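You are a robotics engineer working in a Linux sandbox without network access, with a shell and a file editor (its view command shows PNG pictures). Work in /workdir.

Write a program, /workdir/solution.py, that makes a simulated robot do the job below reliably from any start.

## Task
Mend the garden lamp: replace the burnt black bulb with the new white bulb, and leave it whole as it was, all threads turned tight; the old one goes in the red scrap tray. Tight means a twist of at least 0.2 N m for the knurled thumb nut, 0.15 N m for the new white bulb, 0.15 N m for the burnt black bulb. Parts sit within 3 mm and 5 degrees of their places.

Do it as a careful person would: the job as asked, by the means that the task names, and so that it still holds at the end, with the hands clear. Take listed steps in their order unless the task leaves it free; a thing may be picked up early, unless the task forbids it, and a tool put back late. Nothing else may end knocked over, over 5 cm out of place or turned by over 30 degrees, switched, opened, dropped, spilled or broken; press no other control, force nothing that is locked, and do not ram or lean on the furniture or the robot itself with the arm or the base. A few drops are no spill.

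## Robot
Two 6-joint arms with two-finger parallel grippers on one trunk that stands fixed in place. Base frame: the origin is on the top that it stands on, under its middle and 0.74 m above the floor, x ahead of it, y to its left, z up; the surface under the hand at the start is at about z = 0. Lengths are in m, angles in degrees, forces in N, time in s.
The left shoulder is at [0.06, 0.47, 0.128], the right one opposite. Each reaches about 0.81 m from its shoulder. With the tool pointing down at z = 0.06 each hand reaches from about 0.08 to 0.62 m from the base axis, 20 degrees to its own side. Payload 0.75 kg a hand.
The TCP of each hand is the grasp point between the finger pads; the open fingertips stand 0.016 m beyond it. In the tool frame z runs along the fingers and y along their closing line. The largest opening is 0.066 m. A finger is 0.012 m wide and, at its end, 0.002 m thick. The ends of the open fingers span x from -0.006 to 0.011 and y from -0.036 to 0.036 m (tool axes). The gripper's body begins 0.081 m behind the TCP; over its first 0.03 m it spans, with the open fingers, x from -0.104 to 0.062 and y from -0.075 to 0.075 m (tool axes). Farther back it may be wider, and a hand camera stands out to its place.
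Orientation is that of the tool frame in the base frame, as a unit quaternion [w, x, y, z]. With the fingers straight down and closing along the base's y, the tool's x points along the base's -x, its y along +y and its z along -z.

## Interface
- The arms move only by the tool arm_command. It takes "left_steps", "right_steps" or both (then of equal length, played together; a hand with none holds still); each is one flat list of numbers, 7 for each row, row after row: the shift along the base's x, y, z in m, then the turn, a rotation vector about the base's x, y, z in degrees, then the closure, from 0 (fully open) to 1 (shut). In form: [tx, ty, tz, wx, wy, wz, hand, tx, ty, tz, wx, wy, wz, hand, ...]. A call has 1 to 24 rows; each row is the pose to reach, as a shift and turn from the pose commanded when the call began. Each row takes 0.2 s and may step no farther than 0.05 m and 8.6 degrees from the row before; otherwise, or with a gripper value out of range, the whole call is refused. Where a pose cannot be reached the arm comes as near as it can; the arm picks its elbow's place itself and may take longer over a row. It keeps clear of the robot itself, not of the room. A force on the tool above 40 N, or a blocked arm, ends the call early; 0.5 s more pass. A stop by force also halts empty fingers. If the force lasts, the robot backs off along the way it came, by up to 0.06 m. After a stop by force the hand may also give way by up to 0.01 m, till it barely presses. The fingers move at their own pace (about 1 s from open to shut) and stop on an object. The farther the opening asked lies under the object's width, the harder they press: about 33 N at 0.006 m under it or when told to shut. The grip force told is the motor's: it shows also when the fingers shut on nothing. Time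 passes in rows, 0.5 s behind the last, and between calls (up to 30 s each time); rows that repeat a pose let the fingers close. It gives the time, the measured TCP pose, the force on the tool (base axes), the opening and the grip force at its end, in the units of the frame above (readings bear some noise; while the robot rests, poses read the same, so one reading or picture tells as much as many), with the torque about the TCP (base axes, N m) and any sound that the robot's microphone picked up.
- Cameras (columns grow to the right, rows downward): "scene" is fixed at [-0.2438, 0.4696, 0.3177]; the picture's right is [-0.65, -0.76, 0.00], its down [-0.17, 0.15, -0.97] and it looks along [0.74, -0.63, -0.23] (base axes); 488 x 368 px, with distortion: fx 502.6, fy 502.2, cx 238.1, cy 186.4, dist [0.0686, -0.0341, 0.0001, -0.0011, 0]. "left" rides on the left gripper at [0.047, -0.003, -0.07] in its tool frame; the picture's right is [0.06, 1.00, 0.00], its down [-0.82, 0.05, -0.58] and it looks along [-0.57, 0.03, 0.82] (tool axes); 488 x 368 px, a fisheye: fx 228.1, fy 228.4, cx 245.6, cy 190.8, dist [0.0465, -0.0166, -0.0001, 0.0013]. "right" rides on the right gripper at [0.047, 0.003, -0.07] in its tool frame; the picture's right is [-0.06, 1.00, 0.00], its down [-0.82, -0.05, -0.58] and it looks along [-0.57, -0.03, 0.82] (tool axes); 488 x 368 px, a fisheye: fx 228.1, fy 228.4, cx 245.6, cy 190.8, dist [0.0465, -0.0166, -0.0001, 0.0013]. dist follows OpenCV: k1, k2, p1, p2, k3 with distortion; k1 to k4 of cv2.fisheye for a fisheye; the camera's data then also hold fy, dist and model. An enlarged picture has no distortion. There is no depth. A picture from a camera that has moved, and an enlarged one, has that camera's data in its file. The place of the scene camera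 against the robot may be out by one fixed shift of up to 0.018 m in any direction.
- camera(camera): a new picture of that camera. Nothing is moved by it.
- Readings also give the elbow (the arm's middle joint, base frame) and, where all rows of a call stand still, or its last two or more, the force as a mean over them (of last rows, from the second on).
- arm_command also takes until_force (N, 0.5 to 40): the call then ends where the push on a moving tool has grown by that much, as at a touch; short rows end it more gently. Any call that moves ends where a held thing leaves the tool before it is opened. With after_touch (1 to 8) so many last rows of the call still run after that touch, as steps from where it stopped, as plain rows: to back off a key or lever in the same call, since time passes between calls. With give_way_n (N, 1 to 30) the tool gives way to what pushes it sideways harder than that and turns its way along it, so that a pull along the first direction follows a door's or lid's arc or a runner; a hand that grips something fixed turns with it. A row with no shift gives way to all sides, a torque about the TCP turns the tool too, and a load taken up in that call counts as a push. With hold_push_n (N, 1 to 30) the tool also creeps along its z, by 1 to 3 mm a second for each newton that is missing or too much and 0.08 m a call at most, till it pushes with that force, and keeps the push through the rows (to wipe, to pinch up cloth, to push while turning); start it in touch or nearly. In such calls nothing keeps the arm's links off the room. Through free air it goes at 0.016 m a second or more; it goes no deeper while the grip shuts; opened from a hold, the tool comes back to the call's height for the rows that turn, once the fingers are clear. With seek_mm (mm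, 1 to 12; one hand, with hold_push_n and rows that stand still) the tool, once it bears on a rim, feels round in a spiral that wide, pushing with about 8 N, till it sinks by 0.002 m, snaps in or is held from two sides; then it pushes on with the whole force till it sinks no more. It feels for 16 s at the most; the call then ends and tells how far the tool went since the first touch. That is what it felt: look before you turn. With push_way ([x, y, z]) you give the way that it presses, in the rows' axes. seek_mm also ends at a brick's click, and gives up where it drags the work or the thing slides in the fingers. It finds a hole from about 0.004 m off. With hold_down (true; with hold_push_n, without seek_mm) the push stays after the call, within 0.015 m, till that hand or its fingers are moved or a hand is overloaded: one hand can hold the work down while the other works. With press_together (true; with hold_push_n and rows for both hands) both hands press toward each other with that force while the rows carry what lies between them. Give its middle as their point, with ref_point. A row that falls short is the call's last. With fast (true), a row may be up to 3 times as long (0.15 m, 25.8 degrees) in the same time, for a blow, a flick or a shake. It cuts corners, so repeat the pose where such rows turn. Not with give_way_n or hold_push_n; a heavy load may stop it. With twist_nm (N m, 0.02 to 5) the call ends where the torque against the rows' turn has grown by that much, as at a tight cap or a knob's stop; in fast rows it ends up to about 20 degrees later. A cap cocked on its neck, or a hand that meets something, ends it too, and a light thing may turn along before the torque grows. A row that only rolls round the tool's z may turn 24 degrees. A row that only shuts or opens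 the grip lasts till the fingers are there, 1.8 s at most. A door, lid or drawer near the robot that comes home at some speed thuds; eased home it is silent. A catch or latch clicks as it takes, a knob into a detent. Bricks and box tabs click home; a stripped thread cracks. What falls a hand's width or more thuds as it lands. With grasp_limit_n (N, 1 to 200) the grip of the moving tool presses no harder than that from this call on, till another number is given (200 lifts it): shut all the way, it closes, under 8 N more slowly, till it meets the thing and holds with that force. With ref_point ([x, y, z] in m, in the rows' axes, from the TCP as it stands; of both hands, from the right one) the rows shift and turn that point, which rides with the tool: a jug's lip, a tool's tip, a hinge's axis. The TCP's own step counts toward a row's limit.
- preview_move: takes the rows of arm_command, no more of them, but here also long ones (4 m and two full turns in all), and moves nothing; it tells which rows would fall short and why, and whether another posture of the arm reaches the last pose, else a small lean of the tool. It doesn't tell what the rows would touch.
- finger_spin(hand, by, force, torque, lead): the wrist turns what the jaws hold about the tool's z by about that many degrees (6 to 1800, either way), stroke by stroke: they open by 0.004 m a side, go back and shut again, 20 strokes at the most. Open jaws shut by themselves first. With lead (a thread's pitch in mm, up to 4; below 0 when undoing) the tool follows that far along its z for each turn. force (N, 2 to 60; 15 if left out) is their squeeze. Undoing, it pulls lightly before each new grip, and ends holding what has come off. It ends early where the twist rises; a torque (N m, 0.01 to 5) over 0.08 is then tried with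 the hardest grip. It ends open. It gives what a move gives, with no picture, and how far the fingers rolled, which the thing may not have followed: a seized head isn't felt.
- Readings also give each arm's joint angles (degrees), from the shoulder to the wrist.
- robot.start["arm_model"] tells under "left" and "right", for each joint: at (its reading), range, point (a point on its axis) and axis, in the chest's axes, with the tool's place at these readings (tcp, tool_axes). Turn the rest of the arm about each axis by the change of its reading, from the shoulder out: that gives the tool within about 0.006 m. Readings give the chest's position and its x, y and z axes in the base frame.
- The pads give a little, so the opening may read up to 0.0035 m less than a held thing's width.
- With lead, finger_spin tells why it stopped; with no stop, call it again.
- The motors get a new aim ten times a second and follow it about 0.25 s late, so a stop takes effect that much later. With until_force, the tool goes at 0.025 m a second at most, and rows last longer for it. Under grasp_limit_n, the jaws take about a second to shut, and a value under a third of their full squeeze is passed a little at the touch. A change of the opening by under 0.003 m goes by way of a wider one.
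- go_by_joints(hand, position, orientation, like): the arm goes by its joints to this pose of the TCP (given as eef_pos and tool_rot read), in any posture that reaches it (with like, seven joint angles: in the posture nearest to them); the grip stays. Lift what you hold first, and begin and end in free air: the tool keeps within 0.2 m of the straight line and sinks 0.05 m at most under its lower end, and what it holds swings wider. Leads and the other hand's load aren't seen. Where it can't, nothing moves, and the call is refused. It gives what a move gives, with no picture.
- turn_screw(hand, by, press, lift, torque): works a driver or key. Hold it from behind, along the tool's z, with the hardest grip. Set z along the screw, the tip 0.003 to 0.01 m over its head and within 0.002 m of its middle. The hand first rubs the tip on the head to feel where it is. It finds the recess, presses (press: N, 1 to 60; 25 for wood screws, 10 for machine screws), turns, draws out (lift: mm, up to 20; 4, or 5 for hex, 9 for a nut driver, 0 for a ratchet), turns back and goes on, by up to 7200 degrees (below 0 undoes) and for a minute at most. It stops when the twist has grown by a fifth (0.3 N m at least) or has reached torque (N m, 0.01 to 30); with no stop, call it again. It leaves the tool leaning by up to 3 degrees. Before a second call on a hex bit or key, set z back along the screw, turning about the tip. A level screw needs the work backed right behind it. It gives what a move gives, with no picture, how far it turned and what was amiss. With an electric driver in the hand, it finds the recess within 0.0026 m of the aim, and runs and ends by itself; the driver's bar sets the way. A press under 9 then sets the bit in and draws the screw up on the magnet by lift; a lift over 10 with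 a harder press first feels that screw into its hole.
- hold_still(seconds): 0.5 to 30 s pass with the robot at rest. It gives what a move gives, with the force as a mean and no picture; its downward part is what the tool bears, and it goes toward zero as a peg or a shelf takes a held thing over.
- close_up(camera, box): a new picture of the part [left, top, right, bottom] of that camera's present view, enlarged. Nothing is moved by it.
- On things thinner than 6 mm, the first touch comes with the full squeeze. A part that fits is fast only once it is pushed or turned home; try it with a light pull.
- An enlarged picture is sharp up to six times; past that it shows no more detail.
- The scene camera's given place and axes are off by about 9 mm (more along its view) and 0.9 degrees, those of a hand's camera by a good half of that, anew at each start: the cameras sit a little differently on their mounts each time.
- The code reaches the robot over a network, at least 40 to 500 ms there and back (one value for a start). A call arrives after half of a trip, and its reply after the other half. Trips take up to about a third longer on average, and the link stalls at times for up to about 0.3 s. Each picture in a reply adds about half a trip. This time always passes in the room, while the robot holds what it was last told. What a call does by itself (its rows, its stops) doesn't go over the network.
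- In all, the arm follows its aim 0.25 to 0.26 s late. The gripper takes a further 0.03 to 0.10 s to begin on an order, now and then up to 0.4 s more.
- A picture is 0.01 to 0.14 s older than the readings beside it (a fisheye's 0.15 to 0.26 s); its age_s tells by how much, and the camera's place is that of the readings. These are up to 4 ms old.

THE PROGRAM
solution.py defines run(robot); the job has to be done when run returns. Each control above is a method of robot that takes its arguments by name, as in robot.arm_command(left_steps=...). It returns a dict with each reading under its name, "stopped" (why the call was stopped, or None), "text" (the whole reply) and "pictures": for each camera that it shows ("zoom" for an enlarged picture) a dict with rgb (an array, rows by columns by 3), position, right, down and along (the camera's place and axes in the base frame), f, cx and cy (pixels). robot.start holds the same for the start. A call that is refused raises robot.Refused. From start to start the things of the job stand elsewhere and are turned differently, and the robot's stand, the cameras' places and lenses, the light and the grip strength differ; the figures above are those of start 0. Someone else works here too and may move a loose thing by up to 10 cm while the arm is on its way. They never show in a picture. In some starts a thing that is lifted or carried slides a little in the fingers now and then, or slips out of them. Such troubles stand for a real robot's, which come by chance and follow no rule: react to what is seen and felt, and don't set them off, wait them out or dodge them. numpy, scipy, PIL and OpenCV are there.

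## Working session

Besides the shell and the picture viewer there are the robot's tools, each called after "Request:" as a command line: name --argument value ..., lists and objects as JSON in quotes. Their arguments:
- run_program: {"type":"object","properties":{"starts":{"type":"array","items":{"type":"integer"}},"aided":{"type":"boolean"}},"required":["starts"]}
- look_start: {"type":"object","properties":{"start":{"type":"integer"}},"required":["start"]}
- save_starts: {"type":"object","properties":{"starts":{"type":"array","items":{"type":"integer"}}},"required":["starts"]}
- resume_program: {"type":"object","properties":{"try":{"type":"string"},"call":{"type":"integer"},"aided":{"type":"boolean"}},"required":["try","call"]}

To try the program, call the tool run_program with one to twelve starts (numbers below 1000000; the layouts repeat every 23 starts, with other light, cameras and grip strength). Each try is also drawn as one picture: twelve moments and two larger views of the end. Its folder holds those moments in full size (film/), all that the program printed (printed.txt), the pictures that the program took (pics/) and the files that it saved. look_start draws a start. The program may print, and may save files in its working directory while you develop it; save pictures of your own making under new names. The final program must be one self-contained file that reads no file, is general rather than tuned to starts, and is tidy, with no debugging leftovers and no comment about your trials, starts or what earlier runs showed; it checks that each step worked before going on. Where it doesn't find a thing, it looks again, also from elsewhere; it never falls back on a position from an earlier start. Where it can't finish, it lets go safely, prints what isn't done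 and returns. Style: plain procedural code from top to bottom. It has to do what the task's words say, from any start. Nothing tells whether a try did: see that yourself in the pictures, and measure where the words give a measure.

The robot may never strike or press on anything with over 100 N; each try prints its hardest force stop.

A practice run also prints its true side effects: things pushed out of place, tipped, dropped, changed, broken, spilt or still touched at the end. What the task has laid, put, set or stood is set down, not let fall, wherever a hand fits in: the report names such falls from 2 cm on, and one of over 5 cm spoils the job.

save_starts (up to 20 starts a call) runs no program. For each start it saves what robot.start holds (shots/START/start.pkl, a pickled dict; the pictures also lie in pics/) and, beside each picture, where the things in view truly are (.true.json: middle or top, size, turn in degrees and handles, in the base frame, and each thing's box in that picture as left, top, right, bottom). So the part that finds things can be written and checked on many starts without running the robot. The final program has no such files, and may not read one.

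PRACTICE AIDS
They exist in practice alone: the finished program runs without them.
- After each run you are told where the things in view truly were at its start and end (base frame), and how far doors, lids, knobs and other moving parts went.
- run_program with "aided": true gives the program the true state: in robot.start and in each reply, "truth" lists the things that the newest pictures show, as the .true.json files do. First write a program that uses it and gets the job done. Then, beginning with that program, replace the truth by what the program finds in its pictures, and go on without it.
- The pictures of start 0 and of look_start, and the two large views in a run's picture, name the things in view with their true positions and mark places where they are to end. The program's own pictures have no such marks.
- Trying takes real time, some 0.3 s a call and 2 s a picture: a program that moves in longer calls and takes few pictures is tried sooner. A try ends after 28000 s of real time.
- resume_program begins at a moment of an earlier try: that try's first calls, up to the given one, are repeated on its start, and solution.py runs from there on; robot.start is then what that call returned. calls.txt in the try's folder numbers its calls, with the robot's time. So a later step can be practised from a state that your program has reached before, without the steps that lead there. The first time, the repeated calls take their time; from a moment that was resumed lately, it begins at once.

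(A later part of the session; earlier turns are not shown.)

```bash
cd /workdir && cat src/a_geom.py src/b_mesh.py src/c_parts.py src/d_fit.py
```

```text
import numpy as np
import cv2
from scipy import ndimage
from scipy.optimize import lsq_linear
from scipy.spatial.transform import Rotation


# ---------------------------------------------------------------- poses

def pose(p=(0, 0, 0), R=None):
    T = np.eye(4)
    T[:3, 3] = p
    if R is not None:
        T[:3, :3] = R
    return T


def rot(v):
    return Rotation.from_rotvec(np.array(v, float)).as_matrix()


def rotvec(R):
    return Rotation.from_matrix(np.array(R[:3, :3])).as_rotvec()


def rot_z(degrees):
    return rot([0, 0, np.radians(degrees)])


def inv(T):
    return pose(-T[:3, :3].T @ T[:3, 3], T[:3, :3].T)


def apply(T, P):
    return np.asarray(P, float) @ T[:3, :3].T + T[:3, 3]


def unit(v):
    v = np.asarray(v, float)
    return v / (np.linalg.norm(v, axis=-1, keepdims=True) + 1e-12)


def norm(v):
    return float(np.linalg.norm(v))


def wrap(degrees):
    return (degrees + 180.0) % 360.0 - 180.0


def heading(v):
    return float(np.degrees(np.arctan2(v[1], v[0])))


# ---------------------------------------------------------------- cameras

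def camera_pose(pic):
    axes = np.column_stack([pic['right'], pic['down'], pic['along']])
    return pose(pic['position'], Rotation.from_matrix(axes).as_matrix())


def project(pic, P):
    """Pixels of points given in the camera's frame."""
    x, y, z = np.moveaxis(P, -1, 0)
    r = np.hypot(x, y) + 1e-12
    if pic.get('model') == 'fisheye':
        k, t = pic['dist'], np.arctan2(r, z)
        t = np.minimum(t, 1.5)
        s = t * (1 + k[0] * t**2 + k[1] * t**4 + k[2] * t**6 + k[3] * t**8) / r
    else:
        s = 1 / np.maximum(z, 1e-3)
        if pic.get('model') == 'radial':
            k, t = pic['dist'], np.minimum(r * s, 1.0)
            s = s * (1 + k[0] * t**2 + k[1] * t**4)
    return np.stack([pic['cx'] + pic['f'] * x * s, pic['cy'] + pic.get('fy', pic['f']) * y * s], -1)


def sight(pic, uv):
    """Unit rays, in the camera's frame, through these pixels."""
    uv = np.asarray(uv, float)
    x, y = (uv[..., 0] - pic['cx']) / pic['f'], (uv[..., 1] - pic['cy']) / pic.get('fy', pic['f'])
    r = np.hypot(x, y) + 1e-12
    angles = np.linspace(0, 1.45, 300)
    rays = np.column_stack([np.sin(angles), 0 * angles, np.cos(angles)])
    t = np.interp(r, (project(pic, rays)[:, 0] - pic['cx']) / pic['f'], angles)
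    return np.stack([np.sin(t) * x / r, np.sin(t) * y / r, np.cos(t)], -1)


def sample(image, uv):
    """Colours at these (fractional) pixels; uv has the shape (a, b, 2)."""
    uv = uv.astype(np.float32)
    return cv2.remap(image, uv[..., 0], uv[..., 1], cv2.INTER_LINEAR, borderMode=cv2.BORDER_REPLICATE)


# ---------------------------------------------------------------- shapes

MAT, CAST, BRASS, BLACK, WHITE, GLASS, STEEL, RED, HIDDEN = range(9)
# For each material, the mix of red, green and blue in which it stands out.
TINT = np.array([[0, 0, 0], [0, -1, 1], [.6, 0, -.6], [-.33, -.33, -.33], [.3, 0, .3],
                 [.6, -.6, .6], [.6, -1, .6], [.6, -.6, 0], [0, 0, 0]], np.float32)


def solid(grid, material):
    """A closed surface from rings of points; each ring joins the next, the last the first."""
    m, n = grid.shape[:2]
    index = np.arange(m * n).reshape(m, n)
    beside, above = np.roll(index, -1, 1), np.roll(index, -1, 0)
    quads = np.stack([index, beside, np.roll(beside, -1, 0), above], -1).reshape(-1, 4)
    edges = np.concatenate([np.stack([index, beside, index, np.roll(index, 1, 0)], -1).reshape(-1, 4),
                            np.stack([above, index, index, np.roll(index, 1, 1)], -1).reshape(-1, 4)])
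    return {'points': grid.reshape(-1, 3), 'quads': quads, 'edges': edges, 'material': np.full(m * n, material)}


def joined(*meshes):
    first = np.cumsum([0] + [len(m['points']) for m in meshes])
    return {key: np.concatenate([m[key] + (f if key in ('quads', 'edges') else 0) for m, f in zip(meshes, first)])
            for key in meshes[0]}


def moved(T, mesh):
    return dict(mesh, points=apply(T, mesh['points']))


def lathe(profile, material, n=32, x=0.0, stretch=0.0, hollow=False):
    """A turned part from its (radius, height) outline in mm, drawn out along x by stretch."""
    if not hollow:
        profile = [(0.01, profile[0][1])] + list(profile) + [(0.01, profile[-1][1])]
    angle, shift = np.arange(n) * 2 * np.pi / n, 0.0
    if stretch:
        half = np.linspace(-np.pi / 2, np.pi / 2, n // 2 + 1)
        angle, shift = np.r_[half, half + np.pi], np.repeat([stretch, -stretch], len(half))
    rings = [np.column_stack([x + shift + r * np.cos(angle), r * np.sin(angle), z + 0 * angle]) for r, z in profile]
    return solid(np.array(rings) / 1000, material)


def loft(rings, material):
    """A solid through these cross-sections (mm), each counter-clockwise seen from the next."""
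    rings = np.array(rings, float)
    caps = [r.mean(0) + (r - r.mean(0)) * 1e-3 for r in (rings[0], rings[-1])]
    return solid(np.concatenate([[caps[0]], rings, [caps[1]]]) / 1000, material)


def slab(x0, x1, y0, y1, z0, z1, material):
    return loft([[(x0, y0, z), (x1, y0, z), (x1, y1, z), (x0, y1, z)] for z in (z0, z1)], material)


def wire(path, side, radius, material):
    """A round wire along a plane path (mm); side is the normal of that plane."""
    path = np.array(path, float)
    across = np.cross(unit(np.gradient(path, axis=0)), side)
    angle = np.arange(8)[:, None] * np.pi / 4
    return loft([p + radius * (np.cos(angle) * side + np.sin(angle) * a) for p, a in zip(path, across)], material)


def dome(radius, height, last=80, first=0):
    return [(radius * np.cos(a), height + radius * np.sin(a)) for a in np.radians(np.arange(first, last + 1, 10))]


def body_shape():
    return joined(lathe([(48.15, 2.8), (48.15, 18), (44.8, 21.4)], CAST, 26, stretch=39.9),
                  lathe([(36.5, 21), (41.4, 21), (41.4, 28), (36.5, 28)], CAST, hollow=True),
                  lathe([(36, 21), (36, 21.5)], HIDDEN),
                  lathe([(14.2, 21), (19, 21), (19, 47), (14.2, 47)], WHITE, hollow=True), lathe([(14, 21), (14, 46.8)], BLACK),
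                  *[lathe([(10.3, 21), (10.3, 28)], CAST, 12, x=x) for x in (-66, 66)],
                  *[lathe([(3, 28), (3, 42.3), (2, 43.5)], BRASS, 12, x=x) for x in (-66, 66)])


def guard_shape():
    bend = [(35.0, 4)] + [(35 * np.cos(a), 59.2 + 29.6 * np.sin(a)) for a in np.radians(np.linspace(0, 72, 7))]
    bars = [wire([(r * np.cos(a), r * np.sin(a), z) for r, z in bend], np.array([-np.sin(a), np.cos(a), 0]), 1.8, BLACK)
            for a in np.radians([45, 135, 225, 315])]
    hoop = [(35.2 + 1.54 * np.cos(a), 44.4 + 1.54 * np.sin(a)) for a in np.arange(6) * np.pi / 3]
    return joined(lathe([(29.3, 0), (40.66, 0), (40.66, 4.1), (29.3, 4.1)], BLACK, hollow=True),
                  slab(36, 76, -9.66, 9.66, 0, 4.1, BLACK), slab(-76, -36, -9.66, 9.66, 0, 4.1, BLACK),
                  lathe([(11.66, 83.2), (11.66, 97.3)], BLACK, 24), lathe(hoop, BLACK, 12, hollow=True), *bars)


def glass_shape():
    top = [(28.5 * np.cos(a)**0.93, 64 + 22 * np.sin(a)**0.93) for a in np.radians(np.arange(0, 86, 10))]
    return lathe([(34.8, 0), (34.8, 4.2), (28.5, 4.2)] + top, GLASS)


def bulb_shape(material, radius):
    neck = [(13, 24), (13.5, 28), (15.1, 34), (18.1, 40), (21.1, 45.7)]
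    return joined(lathe([(4, 0), (9, 3), (12, 6)], HIDDEN, 12), lathe([(12, 6), (13, 7.5), (13, 24)], STEEL, 24),
                  lathe(neck + dome(radius, 53.5, first=-10), material))


def nut_shape():
    return joined(lathe([(7.2, 0), (7.2, 6.1), (12.65, 6.1), (12.65, 15)], BRASS, 24), lathe([(3, 15), (3, 15.1)], BLACK, 12))


def tray_shape():
    def ring(x, y, z):
        corners = [(a * (x - 10), b * (y - 10), 90 * k) for k, (a, b) in enumerate([(1, 1), (-1, 1), (-1, -1), (1, -1)])]
        return [(cx + 10 * np.cos(t), cy + 10 * np.sin(t), z) for cx, cy, first in corners for t in np.radians(first + np.arange(0, 91, 30))]
    return loft([ring(61, 71, 0), ring(65, 75, 30)], RED)


def finger_shape(gap):
    """Both fingers in the tool's frame."""
    y = gap * 500
    rings = [[(-20, y + 5.1, -34), (17, y + 5.1, -34), (18.3, y + 23.3, -34), (-21.1, y + 23.3, -34)],
             [(-1.8, y, 16), (8.2, y, 16), (8.2, y + 1.5, 16), (-1.8, y + 1.5, 16)]]
    return joined(loft(rings, BLACK), loft([[(a, -b, c) for a, b, c in ring[::-1]] for ring in rings], BLACK),
                  slab(-25, 25, y + 2, y + 30, -65, -28, HIDDEN), slab(-25, 25, -y - 30, -y - 2, -65, -28, HIDDEN))


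def recoloured(mesh, material):
    return dict(mesh, material=np.full_like(mesh['material'], material))


# What is known of each kind of thing; heights count from its foot.
#   colour, size, middle   how it shows from afar: material, width and height of the patch
#   period                 the turn after which it looks the same, 0 if it is round
#   discs                  the room it takes: x, radius and top of upright cylinders
#   grip, pad              the height at which it is held, and that point in the tool's frame
#   width, opening, force  the fingers' gap on it and round it, and their squeeze when carrying it
#   seat, rest, entry      height of its foot over the lamp's: fixed, lying loose, and just touching on the way down
#   pitch, tight           its thread, and the twist to which it is tightened
NUT = dict(shape=nut_shape(), colour=BRASS, size=0.025, middle=0.012, period=0, discs=[(0, 0.013, 0.015)],
           grip=0.0105, pad=(0.0015, 0, 0.0095), slack=(0.0018, 0.0018, 0.0025), width=0.0258, opening=0.036, force=30,
           seat=0.033, rest=0.0387, entry=0.0435, pitch=0.001,
           spin=10, spare=0.0005, wring=50, tight=0.34, sweep=39, steps=(39, 39), trust=0.55)
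BULB = dict(size=0.045, middle=0.05, period=0, discs=[(0, 0.023, 0.076)],
            grip=0.0535, pad=(0.001, 0, 0.005), slack=(0.0018, 0.0018, 0.0035), width=0.0425, opening=0.058, force=16,
            seat=0.021, rest=0.03, entry=0.047, pitch=0.0036,
            spin=15, spare=0.0024, wring=19, tight=0.25, sweep=94, steps=(16, 6), trust=1)
PARTS = {
    'body': dict(shape=body_shape(), colour=CAST, size=0.12, middle=0.02, period=180,
                 discs=[(-0.04, 0.049, 0.028), (0.04, 0.049, 0.028), (0, 0.061, 0.028), (0, 0.02, 0.047),
                        (-0.066, 0.005, 0.044), (0.066, 0.005, 0.044)]),
    'tray': dict(shape=tray_shape(), colour=RED, size=0.14, middle=0.02, period=180, discs=[(0, 0.095, 0.03)]),
    'guard': dict(shape=guard_shape(), colour=BLACK, size=0.09, middle=0.035, period=180,
                  discs=[(0, 0.037, 0.085), (0, 0.02, 0.097), (-0.06, 0.018, 0.004), (0.06, 0.018, 0.004)],
                  grip=0.0865, pad=(0.003, 0, 0.011), slack=(0.0015, 0.0018, 0.0025), width=0.0236, opening=0.036, force=33,
                  seat=0.029, rest=0.029, entry=0.0435, clear=0.11),
    'glass': dict(shape=glass_shape(), colour=GLASS, size=0.065, middle=0.04, period=0, discs=[(0, 0.034, 0.087)],
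                  grip=0.048, pad=(0.002, 0, 0.01), slack=(0.002, 0.0018, 0.004), width=0.0565, opening=0.066, force=18,
                  seat=0.021, rest=0.021, entry=0.029, clear=0.099),
    'nut a': dict(NUT, x=0.066), 'nut b': dict(NUT, x=-0.066),
    'old bulb': dict(BULB, shape=bulb_shape(BLACK, 22.5), colour=BLACK),
    'new bulb': dict(BULB, shape=bulb_shape(WHITE, 22.8), colour=WHITE)}


def on_lamp(name, level):
    """Pose of a part in the lamp's frame with its foot at one of its named heights."""
    return pose((PARTS[name].get('x', 0), 0, PARTS[name][level]))


# ---------------------------------------------------------------- fitting shapes to a picture

def facets(mesh):
    corners = mesh['points'][mesh['quads']]
    normal = np.cross(corners[:, 2] - corners[:, 0], corners[:, 3] - corners[:, 1])
    return corners, normal, np.einsum('ij,ij->i', normal, corners[:, 0]) < 0


def first_hit(mesh, rays):
    """Distance and material of the first facet along each ray from the camera."""
    corners, normal, front = facets(mesh)
    keep = front & (np.linalg.norm(normal, axis=1) > 1e-9)
    corners, normal, material = corners[keep], normal[keep], mesh['material'][keep]
    distance, found = np.full(len(rays), 9.0), np.full(len(rays), MAT)
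    inside = np.ones((len(rays), len(corners)), bool)
    for k in range(4):
        inside &= rays.astype(np.float32) @ unit(np.cross(corners[:, k - 1], corners[:, k])).T.astype(np.float32) <= 0
    ray, facet = np.nonzero(inside)
    far = np.einsum('ij,ij->i', normal[facet], corners[facet, 0]) / np.einsum('ij,ij->i', normal[facet], rays[ray])
    order = np.argsort(-far)
    distance[ray[order]], found[ray[order]] = far[order], material[facet[order]]
    return distance, found


def outline(pic, mesh, T, others, spacing=2.5):
    """Visible outline points of a mesh at the pose T in the camera's frame, among other meshes."""
    seen = moved(T, mesh)
    front = facets(seen)[2]
    edges = mesh['edges']
    edges = edges[(front[edges[:, 2]] != front[edges[:, 3]]) & (mesh['material'][edges[:, 2]] != HIDDEN)]
    a, b = seen['points'][edges[:, 0]], seen['points'][edges[:, 1]]
    length = np.minimum(np.linalg.norm(project(pic, a) - project(pic, b), axis=1), 400)
    total = np.cumsum(length)
    at = np.arange(spacing / 2, total[-1], spacing)
    which = np.searchsorted(total, at)
    t = (1 - (total[which] - at) / length[which])[:, None]
    edges, a, b = edges[which], a[which], b[which]
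    P = a + t * (b - a)
    out = unit(np.cross(a, b)) * np.where(front[edges[:, 2]], 1, -1)[:, None]
    far = np.linalg.norm(P, axis=1)
    scene = joined(seen, *others)
    distance, behind = first_hit(scene, unit(unit(P) + out * 0.8 / pic['f']))
    inner, own = first_hit(scene, unit(unit(P) - out * 0.8 / pic['f']))
    material = mesh['material'][edges[:, 2]]
    uv = project(pic, P)
    h, w = pic['rgb'].shape[:2]
    ok = (distance > far - 0.0012) & (behind != material) & (behind != HIDDEN)
    ok &= (own == material) & (inner > far - 0.008)
    ok &= (uv[:, 0] > 4) & (uv[:, 0] < w - 5) & (uv[:, 1] > 4) & (uv[:, 1] < h - 5) & (P[:, 2] > 0.55 * far)
    along = unit(project(pic, P + 1e-4 * unit(b - a)) - uv)
    normal = np.column_stack([along[:, 1], -along[:, 0]])
    normal *= np.sign(np.sum(normal * (project(pic, P + 1e-4 * out) - uv), axis=1))[:, None]
    tint = TINT[material] - np.where((material == GLASS)[:, None], 0, TINT[behind])
    return {'P': apply(inv(T), P[ok]), 'uv': uv[ok], 'normal': normal[ok], 'tint': tint[ok],
            'material': material[ok], 'edge': edges[ok, :2], 't': t[ok]}


def edge_strength(pic, line, reach):
    """How strongly the expected colour step shows along each normal, in half-pixel steps."""
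    image = pic.setdefault('float', pic['rgb'].astype(np.float32))
    steps = np.arange(-reach - 1.5, reach + 1.6, 0.5)
    normal = line['normal'][:, None]
    uv = line['uv'][:, None] + steps[None, :, None] * normal
    along = normal[..., ::-1] * [1, -1]
    colour = sum(sample(image, uv + k * along) for k in (-1, 0, 1)) / 3
    value = ndimage.gaussian_filter1d(np.einsum('ijk,ik->ij', colour, line['tint']), 1.0, axis=1)
    return steps[2:-2], value[:, :-4] - value[:, 4:]


def edge_peaks(pic, line, reach):
    """Offsets of the colour steps along each normal, and a weight from 0 to 1 for each."""
    steps, e = edge_strength(pic, line, reach)
    left, mid, right = e[:, :-2], e[:, 1:-1], e[:, 2:]
    peak = (mid > left) & (mid >= right) & (mid > 0)
    offset = steps[1:-1] + 0.25 * (right - left) / np.maximum(2 * mid - left - right, 1e-6) * peak
    weight = peak * mid**2 / (mid**2 + 6.0**2) * mid / (0.5 * mid + 0.5 * mid.max(1, keepdims=True) + 1e-6)
    return offset, weight


def nudged(T, step):
    return T @ pose(step[3:], rot(step[:3]))


def jacobian(pic, T, line):
    base = project(pic, apply(T, line['P']))
    columns = [project(pic, apply(nudged(T, 1e-5 * e), line['P'])) - base for e in np.eye(6)]
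    return np.einsum('kij,ij->ik', np.array(columns), line['normal']) / 1e-5


def fit(pic, mesh, T, others, sigma, widths=(6, 3, 1.5, 0.8), prior=None):
    """Pose of a mesh in the camera's frame that lays its outline on the picture's edges.

    sigma tells how far it may lie from the prior: three turns (degrees) and three shifts (mm) in its own axes.
    Gives the pose, the share of the outline that was found, its number of points and the pose's information."""
    prior = T if prior is None else prior
    stiffness = 1 / np.r_[np.radians(sigma[:3]), np.array(sigma[3:]) / 1000]**2
    for width in widths:
        line = outline(pic, mesh, T, others)
        count = len(line['P'])
        if count < 12:
            return {'T': T, 'share': 0.0, 'count': count}
        offset, weight = edge_peaks(pic, line, 2.5 * width + 2)
        J = jacobian(pic, T, line)
        away = inv(prior) @ T
        away = np.r_[rotvec(away), away[:3, :3].T @ away[:3, 3]]
        step = np.zeros(6)
        for _ in range(8):
            near = weight * np.exp(-0.5 * ((offset - (J @ step)[:, None]) / width)**2)
            total = near.sum(1)
            aim = (near * offset).sum(1) / (total + 1e-9)
            trust = total / (total + 0.25) / (4 * width**2)
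            info = J.T @ (J * trust[:, None])
            step = np.linalg.solve(info + np.diag(stiffness), J.T @ (trust * aim) - stiffness * away)
        T = nudged(T, step)
    found = ((weight > 0.3) & (np.abs(offset - (J @ step)[:, None]) < 1.2)).any(1)
    return {'T': T, 'share': float(found.mean()), 'count': count, 'info': info}


def best_fit(fits):
    return max(fits, key=lambda found: found['share'] * found['count'] / (found['count'] + 10))


def slide(pic, mesh, T, others, reach):
    """Shifts a mesh across the view by up to reach pixels to where its outline matches best. Gives that match and the pose."""
    line = outline(pic, mesh, T, others, 4.0)
    if len(line['P']) < 12:
        return 0.0, T
    centre = apply(T, line['P'].mean(0))
    u = unit(np.cross([0, 1, 0], centre))
    v = unit(np.cross(centre, u))
    grid = np.arange(-reach, reach + 0.1, 2.0) / pic['f']
    turns = np.array([a * u + b * v for a in grid for b in grid])
    P = apply(T, line['P'])
    uv = project(pic, P[None] + np.cross(turns[:, None], P[None]))
    soft = pic.setdefault('soft', cv2.GaussianBlur(pic['rgb'].astype(np.float32), (0, 0), 1.2))
    change = sample(soft, uv - 2 * line['normal']) - sample(soft, uv + 2 * line['normal'])
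    score = np.tanh(np.einsum('ijk,jk->ij', change, line['tint']) / 15).mean(1)
    return score.max(), pose(np.cross(turns[np.argmax(score)], centre)) @ T


def colours(pic):
    """For each material the pixels that have its colour, judged against the green of the mat."""
    r, g, b = np.moveaxis(cv2.GaussianBlur(pic['rgb'].astype(np.float32), (0, 0), 1.0) + 1, -1, 0)
    green = (g > 1.07 * r) & (g > 1.12 * b) & (g > 50)
    red, blue, light = [v / (np.median(v[green]) if green.sum() > 500 else usual)
                        for v, usual in ((r / g, 0.85), (b / g, 0.81), (g, 125))]
    mat = (abs(red - 1) < 0.07) & (abs(blue - 1) < 0.07) & (light > 0.4)
    cast = (blue > 1.18) & (blue > 1.1 * red) & (light > 0.35) & (light < 1.3)
    grey = (red > 1.08) & (red < 1.5) & (blue > 1.05) & ~cast
    return {MAT: mat, CAST: cast, BRASS: (red > 1.35) & (red < 2.1) & (blue < 0.75) & (light > 0.4),
            RED: (red > 1.9) & (blue > 0.85), WHITE: grey & (light > 1.05),
            BLACK: (light < 0.35) | grey & (light < 0.8), GLASS: ~mat & (blue > 1) & (light > 0.8)}
```

```bash
cd /workdir && cat src/e_kin.py src/f_move.py src/g_look.py
```

```text
# ---------------------------------------------------------------- the arm's kinematics

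def spin(axis, degrees):
    x, y, z = axis
    K = np.array([[0, -z, y], [z, 0, -x], [-y, x, 0]])
    return np.eye(3) + np.sin(np.radians(degrees)) * K + (1 - np.cos(np.radians(degrees))) * K @ K


def chain(arm, q):
    """Tool pose at these joint angles, and its twist (shift, turn) for one degree of each joint."""
    T, points, axes = pose(arm['chest']), [], []
    for point, axis, angle in zip(arm['point'], arm['axis'], q - arm['at']):
        points.append(apply(T, point))
        axes.append(T[:3, :3] @ axis)
        R = spin(axis, angle)
        T = T @ pose(point - R @ point, R)
    T = T @ arm['tool']
    return T, np.radians(np.vstack([np.cross(axes, T[:3, 3] - points).T, np.transpose(axes)]))


def twist(A, B):
    """Shift and turn, in the base's axes, that lead from pose A to pose B."""
    return np.r_[B[:3, 3] - A[:3, 3], rotvec(B[:3, :3] @ A[:3, :3].T)]


def solve(arm, T, q):
    """Joint angles near q that put the tool at T, or None."""
    q = np.array(q, float)
    for _ in range(30):
        now, J = chain(arm, q)
        error = twist(now, T)
        if norm(error) < 2e-5:
            return q
        step = np.linalg.solve(J.T @ J + 1e-8 * np.eye(len(q)), J.T @ error)
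        q += step * min(1, 25 / np.abs(step).max())
    return None


def make_arm(start, hand):
    """The arm's model, with its last joint counted clockwise about the tool's z."""
    model = start['arm_model'][hand]
    joints = [i for i, axis in enumerate(model['axis']) if any(axis)]
    axes = Rotation.from_matrix(np.transpose(model['tool_axes'])).as_matrix()
    sign = np.r_[np.ones(5), np.sign(axes[:, 2] @ model['axis'][joints[5]])]
    return {'hand': hand, 'joints': joints, 'sign': sign, 'chest': np.array(start['chest position']),
            'point': np.array(model['point'])[joints], 'axis': unit(model['axis'])[joints] * sign[:, None],
            'at': np.array(model['at'])[joints] * sign, 'range': np.sort(np.array(model['range'])[joints] * sign[:, None]),
            'tool': pose(model['tcp'], axes)}


def read_pose(reply, hand):
    w, x, y, z = reply[hand + '_tool_rot']
    return pose(reply[hand + '_eef_pos'], Rotation.from_quat([x, y, z, w]).as_matrix())


def upright(yaw, lean=0.0):
    """Tool axes: fingers down, the tool's -x at this heading, the fingertips leaning out that way by lean."""
    return rot_z(yaw) @ spin((0, 1, 0), -lean) @ np.diag([-1.0, 1, -1])


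def stretch(arm, T):
    """How much farther the wrist could get from the shoulder than it is with the tool at T."""
    shoulder, elbow, wrist = arm['point'][[1, 2, 4]]
    centre = apply(T, apply(inv(arm['tool']), wrist))
    return norm(elbow - shoulder) + norm(wrist - elbow) - norm(centre - shoulder - arm['chest'])


def bearing(arm, p):
    return heading(np.asarray(p) - arm['point'][1])


def joints_for(arm, T):
    """Joint readings, elbow up, at which the tool truly lies at T; None if it is out of reach."""
    if stretch(arm, T) < 0.002:
        return None
    azimuth = bearing(arm, T[:3, 3] - 0.2 * T[:3, 2])
    roll = wrap(heading(T[:3, 1]) - 90 - azimuth)
    q = solve(arm, T, [azimuth * arm['axis'][0, 2], 15, 80, 0, 80, -roll])
    if q is None:
        return None
    q = wrap(q - arm['offset'])
    inside = (q > arm['range'][:, 0] + 2).all() and (q < arm['range'][:, 1] - 2).all()
    return q if inside and q[4] > 15 else None


def raised(T, height):
    return pose((0, 0, height)) @ T


def reachable(arm, T, most=35):
    """The pose T, leaned outward about the TCP as far as it takes to be within reach; None if that is too far."""
    axis = rot_z(bearing(arm, T[:3, 3]))[:, 1]
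    for lean in np.arange(0, most + 1, 1.0):
        L = pose(T[:3, 3], spin(axis, -lean) @ T[:3, :3])
        if stretch(arm, L) > 0.006:
            return L if joints_for(arm, L) is not None else None
    return None


# ---------------------------------------------------------------- moving

PLAY = np.array([0.1, 0.75, 0.33, 0.15, 0.22, 0.17])     # degrees that each joint lags behind its command
UNLOADED = np.array([True, False, False, True, False, True])     # joints that bear next to no weight
FULL_GAP = 0.066


class Trouble(Exception):
    """A step that could not be done."""


def leaned(arm, T):
    """The pose T, leaned into the arm's reach if need be."""
    T = T if stretch(arm, T) > 0.003 else reachable(arm, T)
    if T is None:
        raise Trouble('a pose is out of the reach of the %s arm' % arm['hand'])
    return T


def tool(arm):
    return chain(arm, arm['q'] + arm['offset'])[0]


def set_reading(arm, T):
    q = solve(arm, T, arm['q'])
    if q is not None:
        arm['q'] = q


def set_aim(arm, T):
    """Notes the pose that the arm is commanded to, and the joint angles for it."""
    q = solve(arm, T, arm['q'])
    arm['aim'], arm['command'] = T, arm['q'].copy() if q is None else q


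def take_readings(job, reply):
    for hand, arm in job['arms'].items():
        if hand + '_eef_pos' in reply:
            arm['q'] = np.array(reply[hand + '_joint angles'])[arm['joints']] * arm['sign']
            set_reading(arm, read_pose(reply, hand))
            arm.update(gap=reply[hand + '_finger_gap'], squeeze=reply[hand + '_grasp_force'],
                       torque=np.array(reply[hand + '_torque']))


def call(job, name, **arguments):
    """Runs one control of the robot and takes in its readings."""
    reply = getattr(job['robot'], name)(**arguments)
    take_readings(job, reply)
    return reply


def play_rows(job, arm, rows, **options):
    """Plays rows and keeps track of the commanded pose. Tells whether all of them ran."""
    reply = call(job, 'arm_command', **{arm['hand'] + '_steps': [float(v) for row in rows for v in row]}, **options)
    last, read = np.array(rows[-1], float), chain(arm, arm['q'])[0]
    aim = pose(arm['aim'][:3, 3] + last[:3], rot(np.radians(last[3:6])) @ arm['aim'][:3, :3])
    short = twist(read, aim)
    if reply['stopped'] or norm(short[:3]) > 0.04 or norm(short[3:]) > 0.15:
        set_aim(arm, read)
        return False
    set_aim(arm, aim)
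    return True


def jump(job, arm, q):
    """Goes through free air by the joints; after that the commanded pose is known exactly."""
    T, before, like = chain(arm, q)[0], arm['q'].copy(), np.zeros(7)
    like[arm['joints']] = q * arm['sign']
    x, y, z, w = Rotation.from_matrix(T[:3, :3]).as_quat()
    call(job, 'go_by_joints', hand=arm['hand'], position=T[:3, 3].tolist(), orientation=[w, x, y, z], like=like.tolist())
    set_aim(arm, T)
    arm['sag'] = np.where(UNLOADED, 0, arm['command'] - arm['q'] - np.sign(arm['q'] - before) * PLAY)


def lead_of(arm):
    """How far each joint's command lies beyond the one that would just bear the arm where it is."""
    return np.clip(arm['command'] - arm['q'] - arm['sag'], -2.5 * PLAY, 2.5 * PLAY)


def follow(job, arm, path, **options):
    """Plays a path of joint angles, leading each joint by its play. Tells whether it ran to the end."""
    for first in range(0, len(path), 21):
        before = anchor = arm['q'].copy()
        lead = lead_of(arm)
        sag, last, rows = arm['command'] - before - lead, arm['aim'], []
        for q in path[first:first + 21]:
            way, moving = np.sign(q - anchor), np.abs(q - anchor) > 0.03
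            lead, anchor = np.where(moving, way * np.maximum(PLAY, way * lead), lead), np.where(moving, q, anchor)
            aim = chain(arm, q + lead + sag)[0]
            step = twist(last, aim)
            parts = int(max(norm(step[:3]) / 0.049, norm(step[3:]) / np.radians(8.5))) + 1
            for k in range(1, parts + 1):
                row = twist(arm['aim'], pose(last[:3, 3] + step[:3] * k / parts, rot(step[3:] * k / parts) @ last[:3, :3]))
                rows.append([*row[:3], *np.degrees(row[3:]), arm['closure']])
            last = aim
        if not play_rows(job, arm, rows[:24], **options):
            return False
        job['log'](arm, before, q)
        went = ((arm['q'] - before) * np.sign(lead) > 0.08) & ~UNLOADED
        arm['sag'] = np.where(went, arm['command'] - arm['q'] - np.sign(lead) * PLAY, arm['sag'])
    return True


def straight_way(arm, A, B, pace):
    """Tool poses, one a row, on the straight line from A to B, each with joint angles near those for it."""
    start, goal = (arm['q'] if A is None else joints_for(arm, A)), joints_for(arm, B)
    if start is None or goal is None:
        raise Trouble('a pose is out of the reach of the %s arm' % arm['hand'])
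    A = tool(arm) if A is None else A
    turn = max(abs(goal[5] - start[5]), np.degrees(norm(twist(A, B)[3:])))
    count = int(1.25 * max(norm(B[:3, 3] - A[:3, 3]) / pace, turn / 7.5)) + 1
    for s in np.arange(1, count + 1) / count:
        s -= 0.25 * np.sin(2 * np.pi * s) / (2 * np.pi)
        q = start + s * (goal - start) + arm['offset']
        yield pose(A[:3, 3] + s * (B[:3, 3] - A[:3, 3]), chain(arm, q)[0][:3, :3]), q


def move(job, arm, T, pace=0.03):
    """Takes the tool along a straight line to the true pose T."""
    path = []
    for between, near in straight_way(arm, None, T, pace):
        q = solve(arm, between, near) if stretch(arm, between) > 0.002 else None
        path.append((near if q is None else q) - arm['offset'])
    if not follow(job, arm, path):
        raise Trouble('the %s arm was stopped on its way' % arm['hand'])


def lower(job, arm, T, point, stride=0.003, across=None, steer=True):
    """Sinks step by step until a point that rides with the tool is as low as the pose T would put it.

    The joints that carry the arm never turn back on the way, which keeps them from sticking and jumping.
    With across, it goes on trimming until the point is that near its place. False if the way is blocked."""
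    behind, trims, point = 0.0, 0, np.array(point, float)
    weight = 1 / np.array([0.0003, 0.0003, 0.0006, np.radians(1.2), np.radians(1.2), np.radians(0.4)])
    for _ in range(40):
        here, J = chain(arm, arm['q'] + arm['offset'])
        J[:3] += np.cross(J[3:].T, here[:3, :3] @ point).T
        error = np.r_[apply(T, point) - apply(here, point), twist(here, T)[3:]]
        job['trace'](arm, error)
        if norm(error[:2]) > 0.03 or norm(error[3:]) > 0.5:
            raise Trouble('the %s hand is not over its goal' % arm['hand'])
        if error[2] > -0.0007:
            trims += 1
            if across is None or norm(error[:2]) < across or trims > 5 or error[2] > 0.0015:
                return True
        error[2] = -np.clip(-error[2], 0, max(stride, -0.4 * error[2] if steer else 0))
        if not steer:
            error[[0, 1, 3, 4, 5]] = 0
        down = np.linalg.lstsq(J, [0, 0, -0.001, 0, 0, 0], rcond=None)[0]
        way = np.where(UNLOADED, 0, np.sign(np.where(np.abs(down) > 0.02, down, lead_of(arm))))
        A = np.vstack([J * weight[:, None], np.diag([1, 0.3, 0.3, 1, 0.3, 0.3])])
        step = lsq_linear(A, np.r_[error * weight, np.zeros(6)], (np.where(way > 0, 0, -9.0), np.where(way < 0, 0, 9.0))).x
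        step[UNLOADED & (np.abs(step) < [0.035, 0, 0, 0.3, 0, 0.3])] = 0
        count = 2 + int(-error[2] / 0.004)
        if not follow(job, arm, [arm['q'] + step * k / count for k in range(1, count + 1)]):
            return False
        sunk = apply(here, point)[2] - apply(tool(arm), point)[2]
        behind = max(0.0, 0.8 * behind - (J @ step)[2] - sunk)
        if behind > (0.007 if steer else 0.003):
            break
    return False


def steady(job, arm, T):
    """Puts the command in the middle of the joints' play, drawn toward T, so that the hand does not creep off as it works."""
    here, J = chain(arm, arm['q'] + arm['offset'])
    pull = twist(here, T) * (1, 1, 1, 1, 1, 0)
    pull[2] += np.sign(pull[2]) * np.clip(2 * (abs(pull[2]) - 0.0015), 0, 0.004)
    row = twist(arm['aim'], chain(arm, arm['q'] + arm['sag'] + np.linalg.solve(J, pull))[0])
    if 0.0012 < norm(row[:3]) < 0.045 and norm(row[3:]) < 0.14:
        play_rows(job, arm, [[*row[:3], *np.degrees(row[3:]), arm['closure']]])


def closure_for(gap):
    return float(np.clip(1 - gap / FULL_GAP, 0, 1))


def roll_rows(arm, plan):
    """Rows that only roll the wrist and work the grip, from pairs of the last joint's angle and a closure."""
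    rows, now = [], arm['command'][5]
    for angle, closure in plan:
        parts = int(abs(angle - now) / 23.8) + 1
        for k in range(1, parts + 1):
            rows.append([0, 0, 0, *(arm['aim'][:3, 2] * (now + (angle - now) * k / parts - arm['command'][5])), closure])
        now, arm['closure'] = angle, closure
    return rows


def set_gap(job, arm, gap):
    """Asks the fingers for this opening; on a wider thing they press the harder the narrower it is."""
    if abs(closure_for(gap) - arm['closure']) > 0.001:
        play_rows(job, arm, roll_rows(arm, [(arm['command'][5], closure_for(gap))]))


# ---------------------------------------------------------------- calibrating and looking

# The estimate holds, for each arm, six joint offsets (degrees) and its camera's turn (degrees) and shift (mm),
# and then the lamp's x, y (mm) and heading (degrees).
SLOT = {'left': 0, 'right': 12}
SPREAD = np.array(([2.0, 1.5, 1.5, 4.0, 3.0, 3.0] + [0.4] * 3 + [4.0] * 3) * 2 + [100.0, 100.0, 30.0])
DRIFT = np.array(([0.02] * 6 + [0.0] * 6) * 2 + [0.1, 0.1, 0.1])


def mount_of(arm, x):
    v = x[SLOT[arm['hand']] + 6:][:6]
    return pose(v[3:] / 1000, rot(np.radians(v[:3]))) @ arm['nominal']


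def camera_of(arm, x):
    return chain(arm, arm['q'] + x[SLOT[arm['hand']]:][:6])[0] @ mount_of(arm, x)


def lamp_of(x):
    return pose((x[24] / 1000, x[25] / 1000, 0), rot_z(x[26]))


def correct(job, predict, found, floor):
    """Takes a fitted pose into the estimate; predict gives that pose for an estimate."""
    def residual(x):
        D = inv(found['T']) @ predict(x)
        return np.r_[rotvec(D), D[:3, 3]]
    x0, P = job['x'], job['P'] + np.diag(DRIFT**2)
    noise = 2 * np.linalg.inv(found['info'] + np.eye(6)) + np.diag(np.repeat([np.radians(floor[0]), floor[1]], 3)**2)
    x = x0
    for _ in range(2):
        r = residual(x)
        H = np.column_stack([residual(x + 1e-3 * e) - r for e in np.eye(len(x))]) / 1e-3
        K = P @ H.T @ np.linalg.inv(H @ P @ H.T + noise)
        x = x0 - K @ (r + H @ (x0 - x))
    P = P - K @ H @ P
    job['x'], job['P'] = x, (P + P.T) / 2
    for hand, arm in job['arms'].items():
        arm['offset'], arm['mount'] = x[SLOT[hand]:][:6], mount_of(arm, x)


def loosen_lamp(job, T, mm, degrees):
    """Starts the lamp's part of the estimate afresh at the pose T."""
    job['x'][24:] = 1000 * T[0, 3], 1000 * T[1, 3], heading(T[:3, 0])
    job['P'][24:], job['P'][:, 24:] = 0, 0
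    job['P'][24:, 24:] = np.diag([mm**2, mm**2, degrees**2])


def snap(job, arm):
    """A picture of the hand's camera; the arm's joints are brought up to its moment."""
    pic = dict(call(job, 'camera', camera=arm['hand'])['pictures'][arm['hand']])
    set_reading(arm, camera_pose(pic) @ inv(arm['nominal']))
    return pic


def eye(arm):
    return tool(arm) @ arm['mount']


def place_of(job, name):
    """Pose of a part in the base frame, wherever it is now."""
    holder, T = job['parts'][name]
    return T if holder == 'table' else job['lamp'] @ T if holder == 'lamp' else tool(job['arms'][holder]) @ T


def held_by(job, arm):
    return next((name for name, (holder, _) in job['parts'].items() if holder == arm['hand']), None)


def standing(T):
    return pose(T[:3, 3], rot_z(heading(T[:3, 0])))


def shape_of(job, name):
    """Shape of a part as it shows now: under the guard, the glass only veils what is behind it."""
    if name == 'glass' and {'glass', 'guard'} <= set(job['seated']):
        return recoloured(PARTS[name]['shape'], MAT)
    return PARTS[name]['shape']


def around(job, arm, leave_out):
    """The fingers and everything known but these parts, in the frame of the hand's camera."""
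    view = inv(eye(arm))
    return [moved(inv(arm['mount']), finger_shape(arm['gap']))] + [
        moved(view @ place_of(job, name), shape_of(job, name)) for name in job['parts'] if name not in leave_out]


def see_fingers(job, arm, pic):
    """Finds how the camera sits on the hand from the outline of the fingers."""
    fingers, T = finger_shape(arm['gap']), inv(arm['mount'])
    found = best_fit(fit(pic, fingers, T @ pose((0, 0, dz)), [], [0.3] * 3 + [5] * 3, (12, 8, 5, 3, 1.5, 0.8), T)
                     for dz in (0, -0.006, 0.006))
    if found['share'] > 0.6:
        correct(job, lambda x: inv(mount_of(arm, x)), found, (0.05, 0.0001))
    return found['share'] > 0.6


def lamp_shape(job):
    """The body with the parts that are known to sit in their seats."""
    return joined(*[moved(job['parts'][name][1], shape_of(job, name)) for name in job['seated']])


def see_lamp(job, arm, pic, reach=0):
    """Fits the lamp near its known place and corrects the estimate. Tells whether it was there."""
    shape, others = lamp_shape(job), around(job, arm, job['seated'])
    T = inv(eye(arm)) @ lamp_of(job['x'])
    found = fit(pic, shape, T, others, [1, 1, 4, 5, 5, 2], (4, 2, 1.2, 0.8))
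    if found['share'] < 0.75 or reach:
        loose = [8] * 3 + [25] * 3 if reach else [1, 1, 8, 12, 12, 3]
        T = slide(pic, shape, T, others, reach or 24)[1]
        found = best_fit([found, fit(pic, shape, T, others, loose, (6, 4, 3, 1.5, 0.8, 0.8))])
    job['note']('lamp', arm, pic, shape, found, others)
    if found['share'] < 0.6 or found['count'] < 80:
        return False
    shift = inv(lamp_of(job['x'])) @ eye(arm) @ found['T']
    if not reach and (norm(shift[:2, 3]) > 0.002 or abs(heading(shift[:3, 0])) > 0.8):
        loosen_lamp(job, eye(arm) @ found['T'], 5, 3)
    correct(job, lambda x: inv(camera_of(arm, x)) @ lamp_of(x), found, (0.15, 0.0004))
    seen, level = eye(arm) @ found['T'], lamp_of(job['x'])
    near = np.clip(apply(inv(level), tool(arm)[:3, 3]), (-0.066, 0, 0.03), (0.066, 0, 0.045))
    job['lamp'] = pose(apply(seen, near) - apply(level, near)) @ level
    return True


def see_part(job, arm, pic, name):
    """Fits a loose or held part near its known place and notes where it is. Tells whether it was there."""
    part, holder = PARTS[name], job['parts'][name][0]
    shape, others = part['shape'], around(job, arm, [name])
    T, turn = inv(eye(arm)) @ place_of(job, name), 4 if part['period'] else 0.01
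    found = fit(pic, shape, T, others, [0.3, 0.3, turn, 3, 3, 3], (4, 2, 1.2, 0.8))
    if found['share'] < 0.75 and holder != arm['hand']:
        found = best_fit([found, fit(pic, shape, slide(pic, shape, T, others, 24)[1], others, [0.3, 0.3, turn, 5, 5, 4])])
    if holder == arm['hand'] or holder == 'lamp' and name == 'guard':
        starts = [found['T']]
        if found['share'] < 0.7 and holder == arm['hand']:
            pivot = inv(arm['mount']) @ pose(part['pad'])
            starts += [pivot @ pose((0, 0, dz), spin((0, 1, 0), a)) @ inv(pivot) @ T for a in (-22, -10, 0, 10, 22) for dz in (0, 0.006)]
        tilted = best_fit(fit(pic, shape, S, others, [5, 5, turn, 4, 4, 4], (4, 2, 1.2, 0.8)) for S in starts)
        if tilted['share'] > found['share'] + (-0.01 if part['period'] else 0.06):
            found = tilted
    job['note'](name, arm, pic, shape, found, others)
    if found['share'] < 0.55 or found['count'] < 25:
        return False
    T = eye(arm) @ found['T']
    job['parts'][name] = holder, standing(T) if holder == 'table' else inv(job['lamp'] if holder == 'lamp' else tool(arm)) @ T
    return True


def see(job, arm, name):
    """Takes a picture and checks a part at its known place."""
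    pic = snap(job, arm)
    if job['parts'][name][0] == 'lamp' and not see_lamp(job, arm, pic):
        return False
    return name in job['seated'] or see_part(job, arm, pic, name)
```

```bash
cd /workdir && cat src/h_way.py src/i_find.py
```

```text
# ---------------------------------------------------------------- free room and ways through it

CELL = 0.01
CELLS = np.stack(np.meshgrid(np.arange(0, 0.7, CELL), np.arange(-0.6, 0.6, CELL), [0.0], indexing='ij'), -1)[:, :, 0]
HIGH = 0.16     # a height of the TCP at which the fingers pass over every part


def cell_of(points):
    index = np.round((np.asarray(points)[..., :2] - CELLS[0, 0, :2]) / CELL).astype(int)
    return tuple(np.moveaxis(np.clip(index, 0, np.array(CELLS.shape[:2]) - 1), -1, 0))


def chart(job, arm, pic):
    """Notes where the picture shows bare mat, and where paper: a leaflet that stands and leans back."""
    masks, P = colours(pic), apply(inv(eye(arm)), CELLS)
    uv, far = project(pic, P), np.linalg.norm(P, axis=-1)
    h, w = pic['rgb'].shape[:2]
    seen = (uv[..., 0] > 3) & (uv[..., 0] < w - 4) & (uv[..., 1] > 3) & (uv[..., 1] < h - 4) & (P[..., 2] > 0.5 * far) & (far < 0.5)
    mat, white = (sample(masks[m].astype(np.float32), uv) > 0.9 for m in (MAT, WHITE))
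    dark = sample(ndimage.maximum_filter(masks[BLACK], 5).astype(np.float32), uv) > 0
    doubt = seen & ~mat & ~dark
    known = joined(*[recoloured(mesh, BLACK) for mesh in around(job, arm, [])])
    doubt[doubt] = first_hit(known, unit(P[doubt]))[0] > 1
    job['free'] = job['free'] & ~doubt | seen & mat
    job['mat'] |= seen & mat
    job['paper'] |= doubt & white
    labels, count = ndimage.label(job['paper'] & ~job['mat'], np.ones((3, 3)))
    sheets = np.isin(labels, 1 + np.flatnonzero(np.bincount(labels.ravel(), minlength=count + 1)[1:] > 45))
    behind = np.cumsum(np.cumsum(sheets, axis=0) > 0, axis=0) * CELL
    job['hill'] = ndimage.maximum_filter(np.minimum(1.55 * behind, 0.27), 3)


def hand_points(gap):
    """Points on the outside of the hand, in the tool's frame."""
    g = 500 * gap
    fingers = [(x, side * (g + y), z) for side in (-1, 1) for x, y, z in
               [(3, 2, 16), (-11, 13, -10), (13, 13, -10), (-21, 23, -34), (18, 23, -34), (-22, 32, -58), (22, 32, -58)]]
    body = [(x, y, z) for x in (-104, -63, -21, 21, 62) for y in (-75, -37, 0, 37, 75) for z in (-81, -111) if x > -100 or abs(y) < 40]
    camera = [(x, y, -62) for x in (32, 62) for y in (-15, 15)]
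    back = [(-125, -25, -120), (-125, 25, -120)] + [(x, y, -200) for x in (-45, 45) for y in (-45, 45)]
    return np.array(fingers + body + camera + back) / 1000


def discs_of(job, leave_out):
    """Upright cylinders (x, y, radius, top) round the camera pole and the parts that stand on the table or the lamp."""
    discs = [(0.0, 0.0, 0.03, 2.0), (0.0, 0.0, 0.055, 0.12)]
    for name, (holder, _) in job['parts'].items():
        if holder in ('table', 'lamp') and name not in leave_out:
            T = place_of(job, name)
            discs += [(*apply(T, (x, 0, 0))[:2], radius, T[2, 3] + top) for x, radius, top in PARTS[name]['discs']]
    return np.array(discs)


def clearance(job, points, discs):
    """The least distance of these points from the cylinders and from the leaflet."""
    beside = np.linalg.norm(points[:, None, :2] - discs[:, :2], axis=-1) - discs[:, 2]
    hill = job['hill'][cell_of(points)]
    return min(np.maximum(beside, points[:, None, 2] - discs[:, 3]).min(), np.where(hill > 0, 0.6 * (points[:, 2] - hill), 1).min())


def at_height(T, z):
    return raised(T, z - T[2, 3])


def travel(job, arm, T):
    """Goes up, across and down to the pose T: an empty hand over everything, a loaded one no higher than it has to."""
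    here, name, points, discs = tool(arm), held_by(job, arm), hand_points(arm['gap']), discs_of(job, [])
    if name:
        points = np.vstack([points, apply(job['parts'][name][1], PARTS[name]['shape']['points'][::5])])
    near = norm(T[:2, 3] - here[:2, 3]) < 0.012 and norm(twist(here, T)[3:]) < 0.2
    lowest = max(here[2, 3], T[2, 3], 0 if name or near else HIGH)
    middle = pose((0.27, (here[1, 3] + T[1, 3]) / 2, 0))
    for height in np.arange(lowest, lowest + 0.16, 0.012):
        for turns in ([], [middle @ pose(R=here[:3, :3]), middle @ pose(R=T[:3, :3])]):
            way = [reachable(arm, at_height(P, height)) for P in [here, *turns, T]]
            if any(P is None for P in way):
                continue
            swept = np.vstack([apply(P, points) for A, B in zip(way, way[1:]) for P, _ in straight_way(arm, A, B, 0.025)])
            if near or swept[:, 2].min() > 0.038 and clearance(job, swept, discs) > (0.01 if height < HIGH else 0.004):
                for P in way + [T]:
                    if P is T and norm(twist(way[-1], T)) > 1e-4 or P is way[-1] or norm(twist(tool(arm), P)[:3]) > 0.006:
                        move(job, arm, P, 0.022 if name else 0.035)
                return
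    raise Trouble('the %s arm finds no clear way' % arm['hand'])


def standby(arm):
    return pose((0.27, 0.44 if arm['hand'] == 'left' else -0.44, 0.22), upright(0))


def park(job, arm):
    if norm(twist(tool(arm), standby(arm))[:3]) > 0.04:
        travel(job, arm, standby(arm))


def use(job, arm):
    """Makes room for this arm."""
    for other in job['arms'].values():
        if other is not arm:
            park(job, other)


# ---------------------------------------------------------------- finding things

TOUR = [('right', 0.22, -0.30), ('right', 0.36, -0.22), ('right', 0.20, -0.08), ('right', 0.38, -0.05),
        ('left', 0.20, 0.05), ('left', 0.38, 0.03), ('left', 0.42, 0.18), ('left', 0.22, 0.22)]


def likely_spots(job, arm, pic, name, others):
    """Places on the table where the picture shows the part's colour with mat round it, the likeliest first."""
    part, masks, camera = PARTS[name], colours(pic), eye(arm)
    blur = 0.3 * part['size'] * pic['f'] / (camera[2, 3] - part['middle'])
    score = (cv2.GaussianBlur(masks[part['colour']].astype(np.float32), (0, 0), blur)
             * cv2.GaussianBlur(masks[MAT].astype(np.float32), (0, 0), 2.2 * blur))
    v, u = np.nonzero((score == ndimage.maximum_filter(score, int(2 * blur) + 1)) & (score > 0.06))
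    rays = sight(pic, np.column_stack([u, v])[np.argsort(-score[v, u])]).reshape(-1, 3)
    rays = rays[first_hit(joined(*others), rays)[0] > 1] @ camera[:3, :3].T
    spots = [camera[:3, 3] + ray * (part['middle'] - camera[2, 3]) / ray[2] for ray in rays if ray[2] < -0.45]
    return [(x, y, 0) for x, y, _ in spots if 0.03 < x < 0.63 and abs(y) < 0.58][:4]


def search(job, arm, pic, name):
    """Looks for a thing anywhere on the table in this picture and notes its place. Tells whether it is there."""
    part, lamp = PARTS[name], name == 'body'
    shape = lamp_shape(job) if lamp else part['shape']
    others = around(job, arm, [n for n, (holder, _) in job['parts'].items() if n == name or lamp and holder == 'lamp'])
    yaw = heading(place_of(job, name)[:3, 0]) if name in job['parts'] else 0.0
    yaws = yaw + (np.arange(-90, 90, 15) if part['period'] else np.zeros(1))
    sigma = [5, 5, 10, 25, 25, 20] if lamp else [1, 1, 10 if part['period'] else 0.01, 10, 10, 8]
    for spot in likely_spots(job, arm, pic, name, others):
        reach = 6 + 0.3 * part['size'] * pic['f'] / eye(arm)[2, 3]
        tries = sorted((slide(pic, shape, inv(eye(arm)) @ pose(spot, rot_z(a)), others, reach) for a in yaws), key=lambda t: -t[0])
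        found = best_fit(fit(pic, shape, T, others, sigma, (6, 4, 3, 1.5, 0.8, 0.8)) for _, T in tries[:2])
        T = eye(arm) @ found['T']
        job['note']('search ' + name, arm, pic, shape, found, others)
        whole = len(outline(pic, shape, found['T'], [])['P'])
        if found['share'] > 0.68 and found['count'] > max(25, 0.6 * whole) and abs(T[2, 3]) < (0.04 if lamp else 0.015):
            if lamp:
                job['lamp'] = pose((*T[:2, 3], 0), standing(T)[:3, :3])
                loosen_lamp(job, T, 25, 8)
            else:
                job['parts'][name] = 'table', standing(T)
            return True
    return False


def view_from(job, arm, spot, height, turn=0.0, back=0.0):
    """A picture from over this spot, or from as near to it as the arm gets; None if it gets nowhere near."""
    azimuth, discs = bearing(arm, spot), discs_of(job, [])
    for short in np.arange(back, back + 0.2, 0.03):
        T = reachable(arm, pose(np.r_[spot[:2], height] - short * rot_z(azimuth)[:, 0], upright(azimuth + turn)), 25)
        if T is not None and clearance(job, apply(T, hand_points(arm['gap'])), discs) > 0.02:
            use(job, arm)
            travel(job, arm, T)
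            return snap(job, arm)
    return None


def find(job, name):
    """Searches the table for a thing, first round its last known place."""
    busy = [arm for arm in job['arms'].values() if held_by(job, arm)]
    views = [(job['arms'][hand], np.array([x, y, 0]), 0.24, turn) for turn in (0, 50) for hand, x, y in TOUR]
    if name in job['parts']:
        last = place_of(job, name)[:3, 3]
        arm = min(busy or job['arms'].values(), key=lambda a: norm(tool(a)[:3, 3] - last))
        views.sort(key=lambda v: norm(v[1] - last) + 0.1 * (v[0] is not arm) + 0.3 * bool(v[3]))
        views = [(arm, last, 0.2, turn) for turn in (0, 80, -80)] + views
    for arm, spot, height, turn in views:
        pic = view_from(job, arm, spot, height, turn) if not busy or arm is busy[0] else None
        if pic is not None and search(job, arm, pic, name) and (name != 'body' or see_lamp(job, arm, pic, 10)):
            return
    raise Trouble('the %s is not to be found' % name)


def calibrate(job, arm):
    """Looks at the lamp from several sides, which tells how far the arm's joints are off their readings."""
    good = 0
    for turn, back, height in [(0, 0.05, 0.21), (70, 0.02, HIGH), (-70, 0.02, HIGH), (0, 0.13, HIGH), (35, 0, 0.2), (-35, 0.08, 0.2)]:
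        pic = view_from(job, arm, job['lamp'][:3, 3], height, turn, back)
        if pic is not None and (see_lamp(job, arm, pic, 10 if good else 44) or search(job, arm, pic, 'body') and see_lamp(job, arm, pic, 10)):
            good += 1
            if good > 2:
                chart(job, arm, pic)
            if good == 4:
                return
    if good < 2:
        raise Trouble('the %s hand gets no good view of the lamp' % arm['hand'])


def survey(job):
    """Finds the lamp, the tray and the new bulb, calibrates both arms and charts the table."""
    arms, pictures = job['arms'], job['robot'].start['pictures']
    sure = {hand: see_fingers(job, arm, dict(pictures[hand])) for hand, arm in arms.items()}
    seen = any(search(job, arm, dict(pictures[hand]), 'body') for hand, arm in arms.items())
    for hand, arm in arms.items():
        jump(job, arm, joints_for(arm, raised(standby(arm), 0.02)))
        if not sure[hand]:
            see_fingers(job, arm, snap(job, arm))
    if not seen:
        find(job, 'body')
    for hand in ('left', 'right'):
        calibrate(job, arms[hand])
        for spot in [np.array([x, y, 0]) for side, x, y in TOUR if side == hand]:
            pic = view_from(job, arms[hand], spot, 0.24)
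            if pic is not None:
                for name in ('tray', 'new bulb'):
                    if name not in job['parts']:
                        search(job, arms[hand], pic, name)
                chart(job, arms[hand], pic)
    for name in ('tray', 'new bulb'):
        if name not in job['parts']:
            find(job, name)
```

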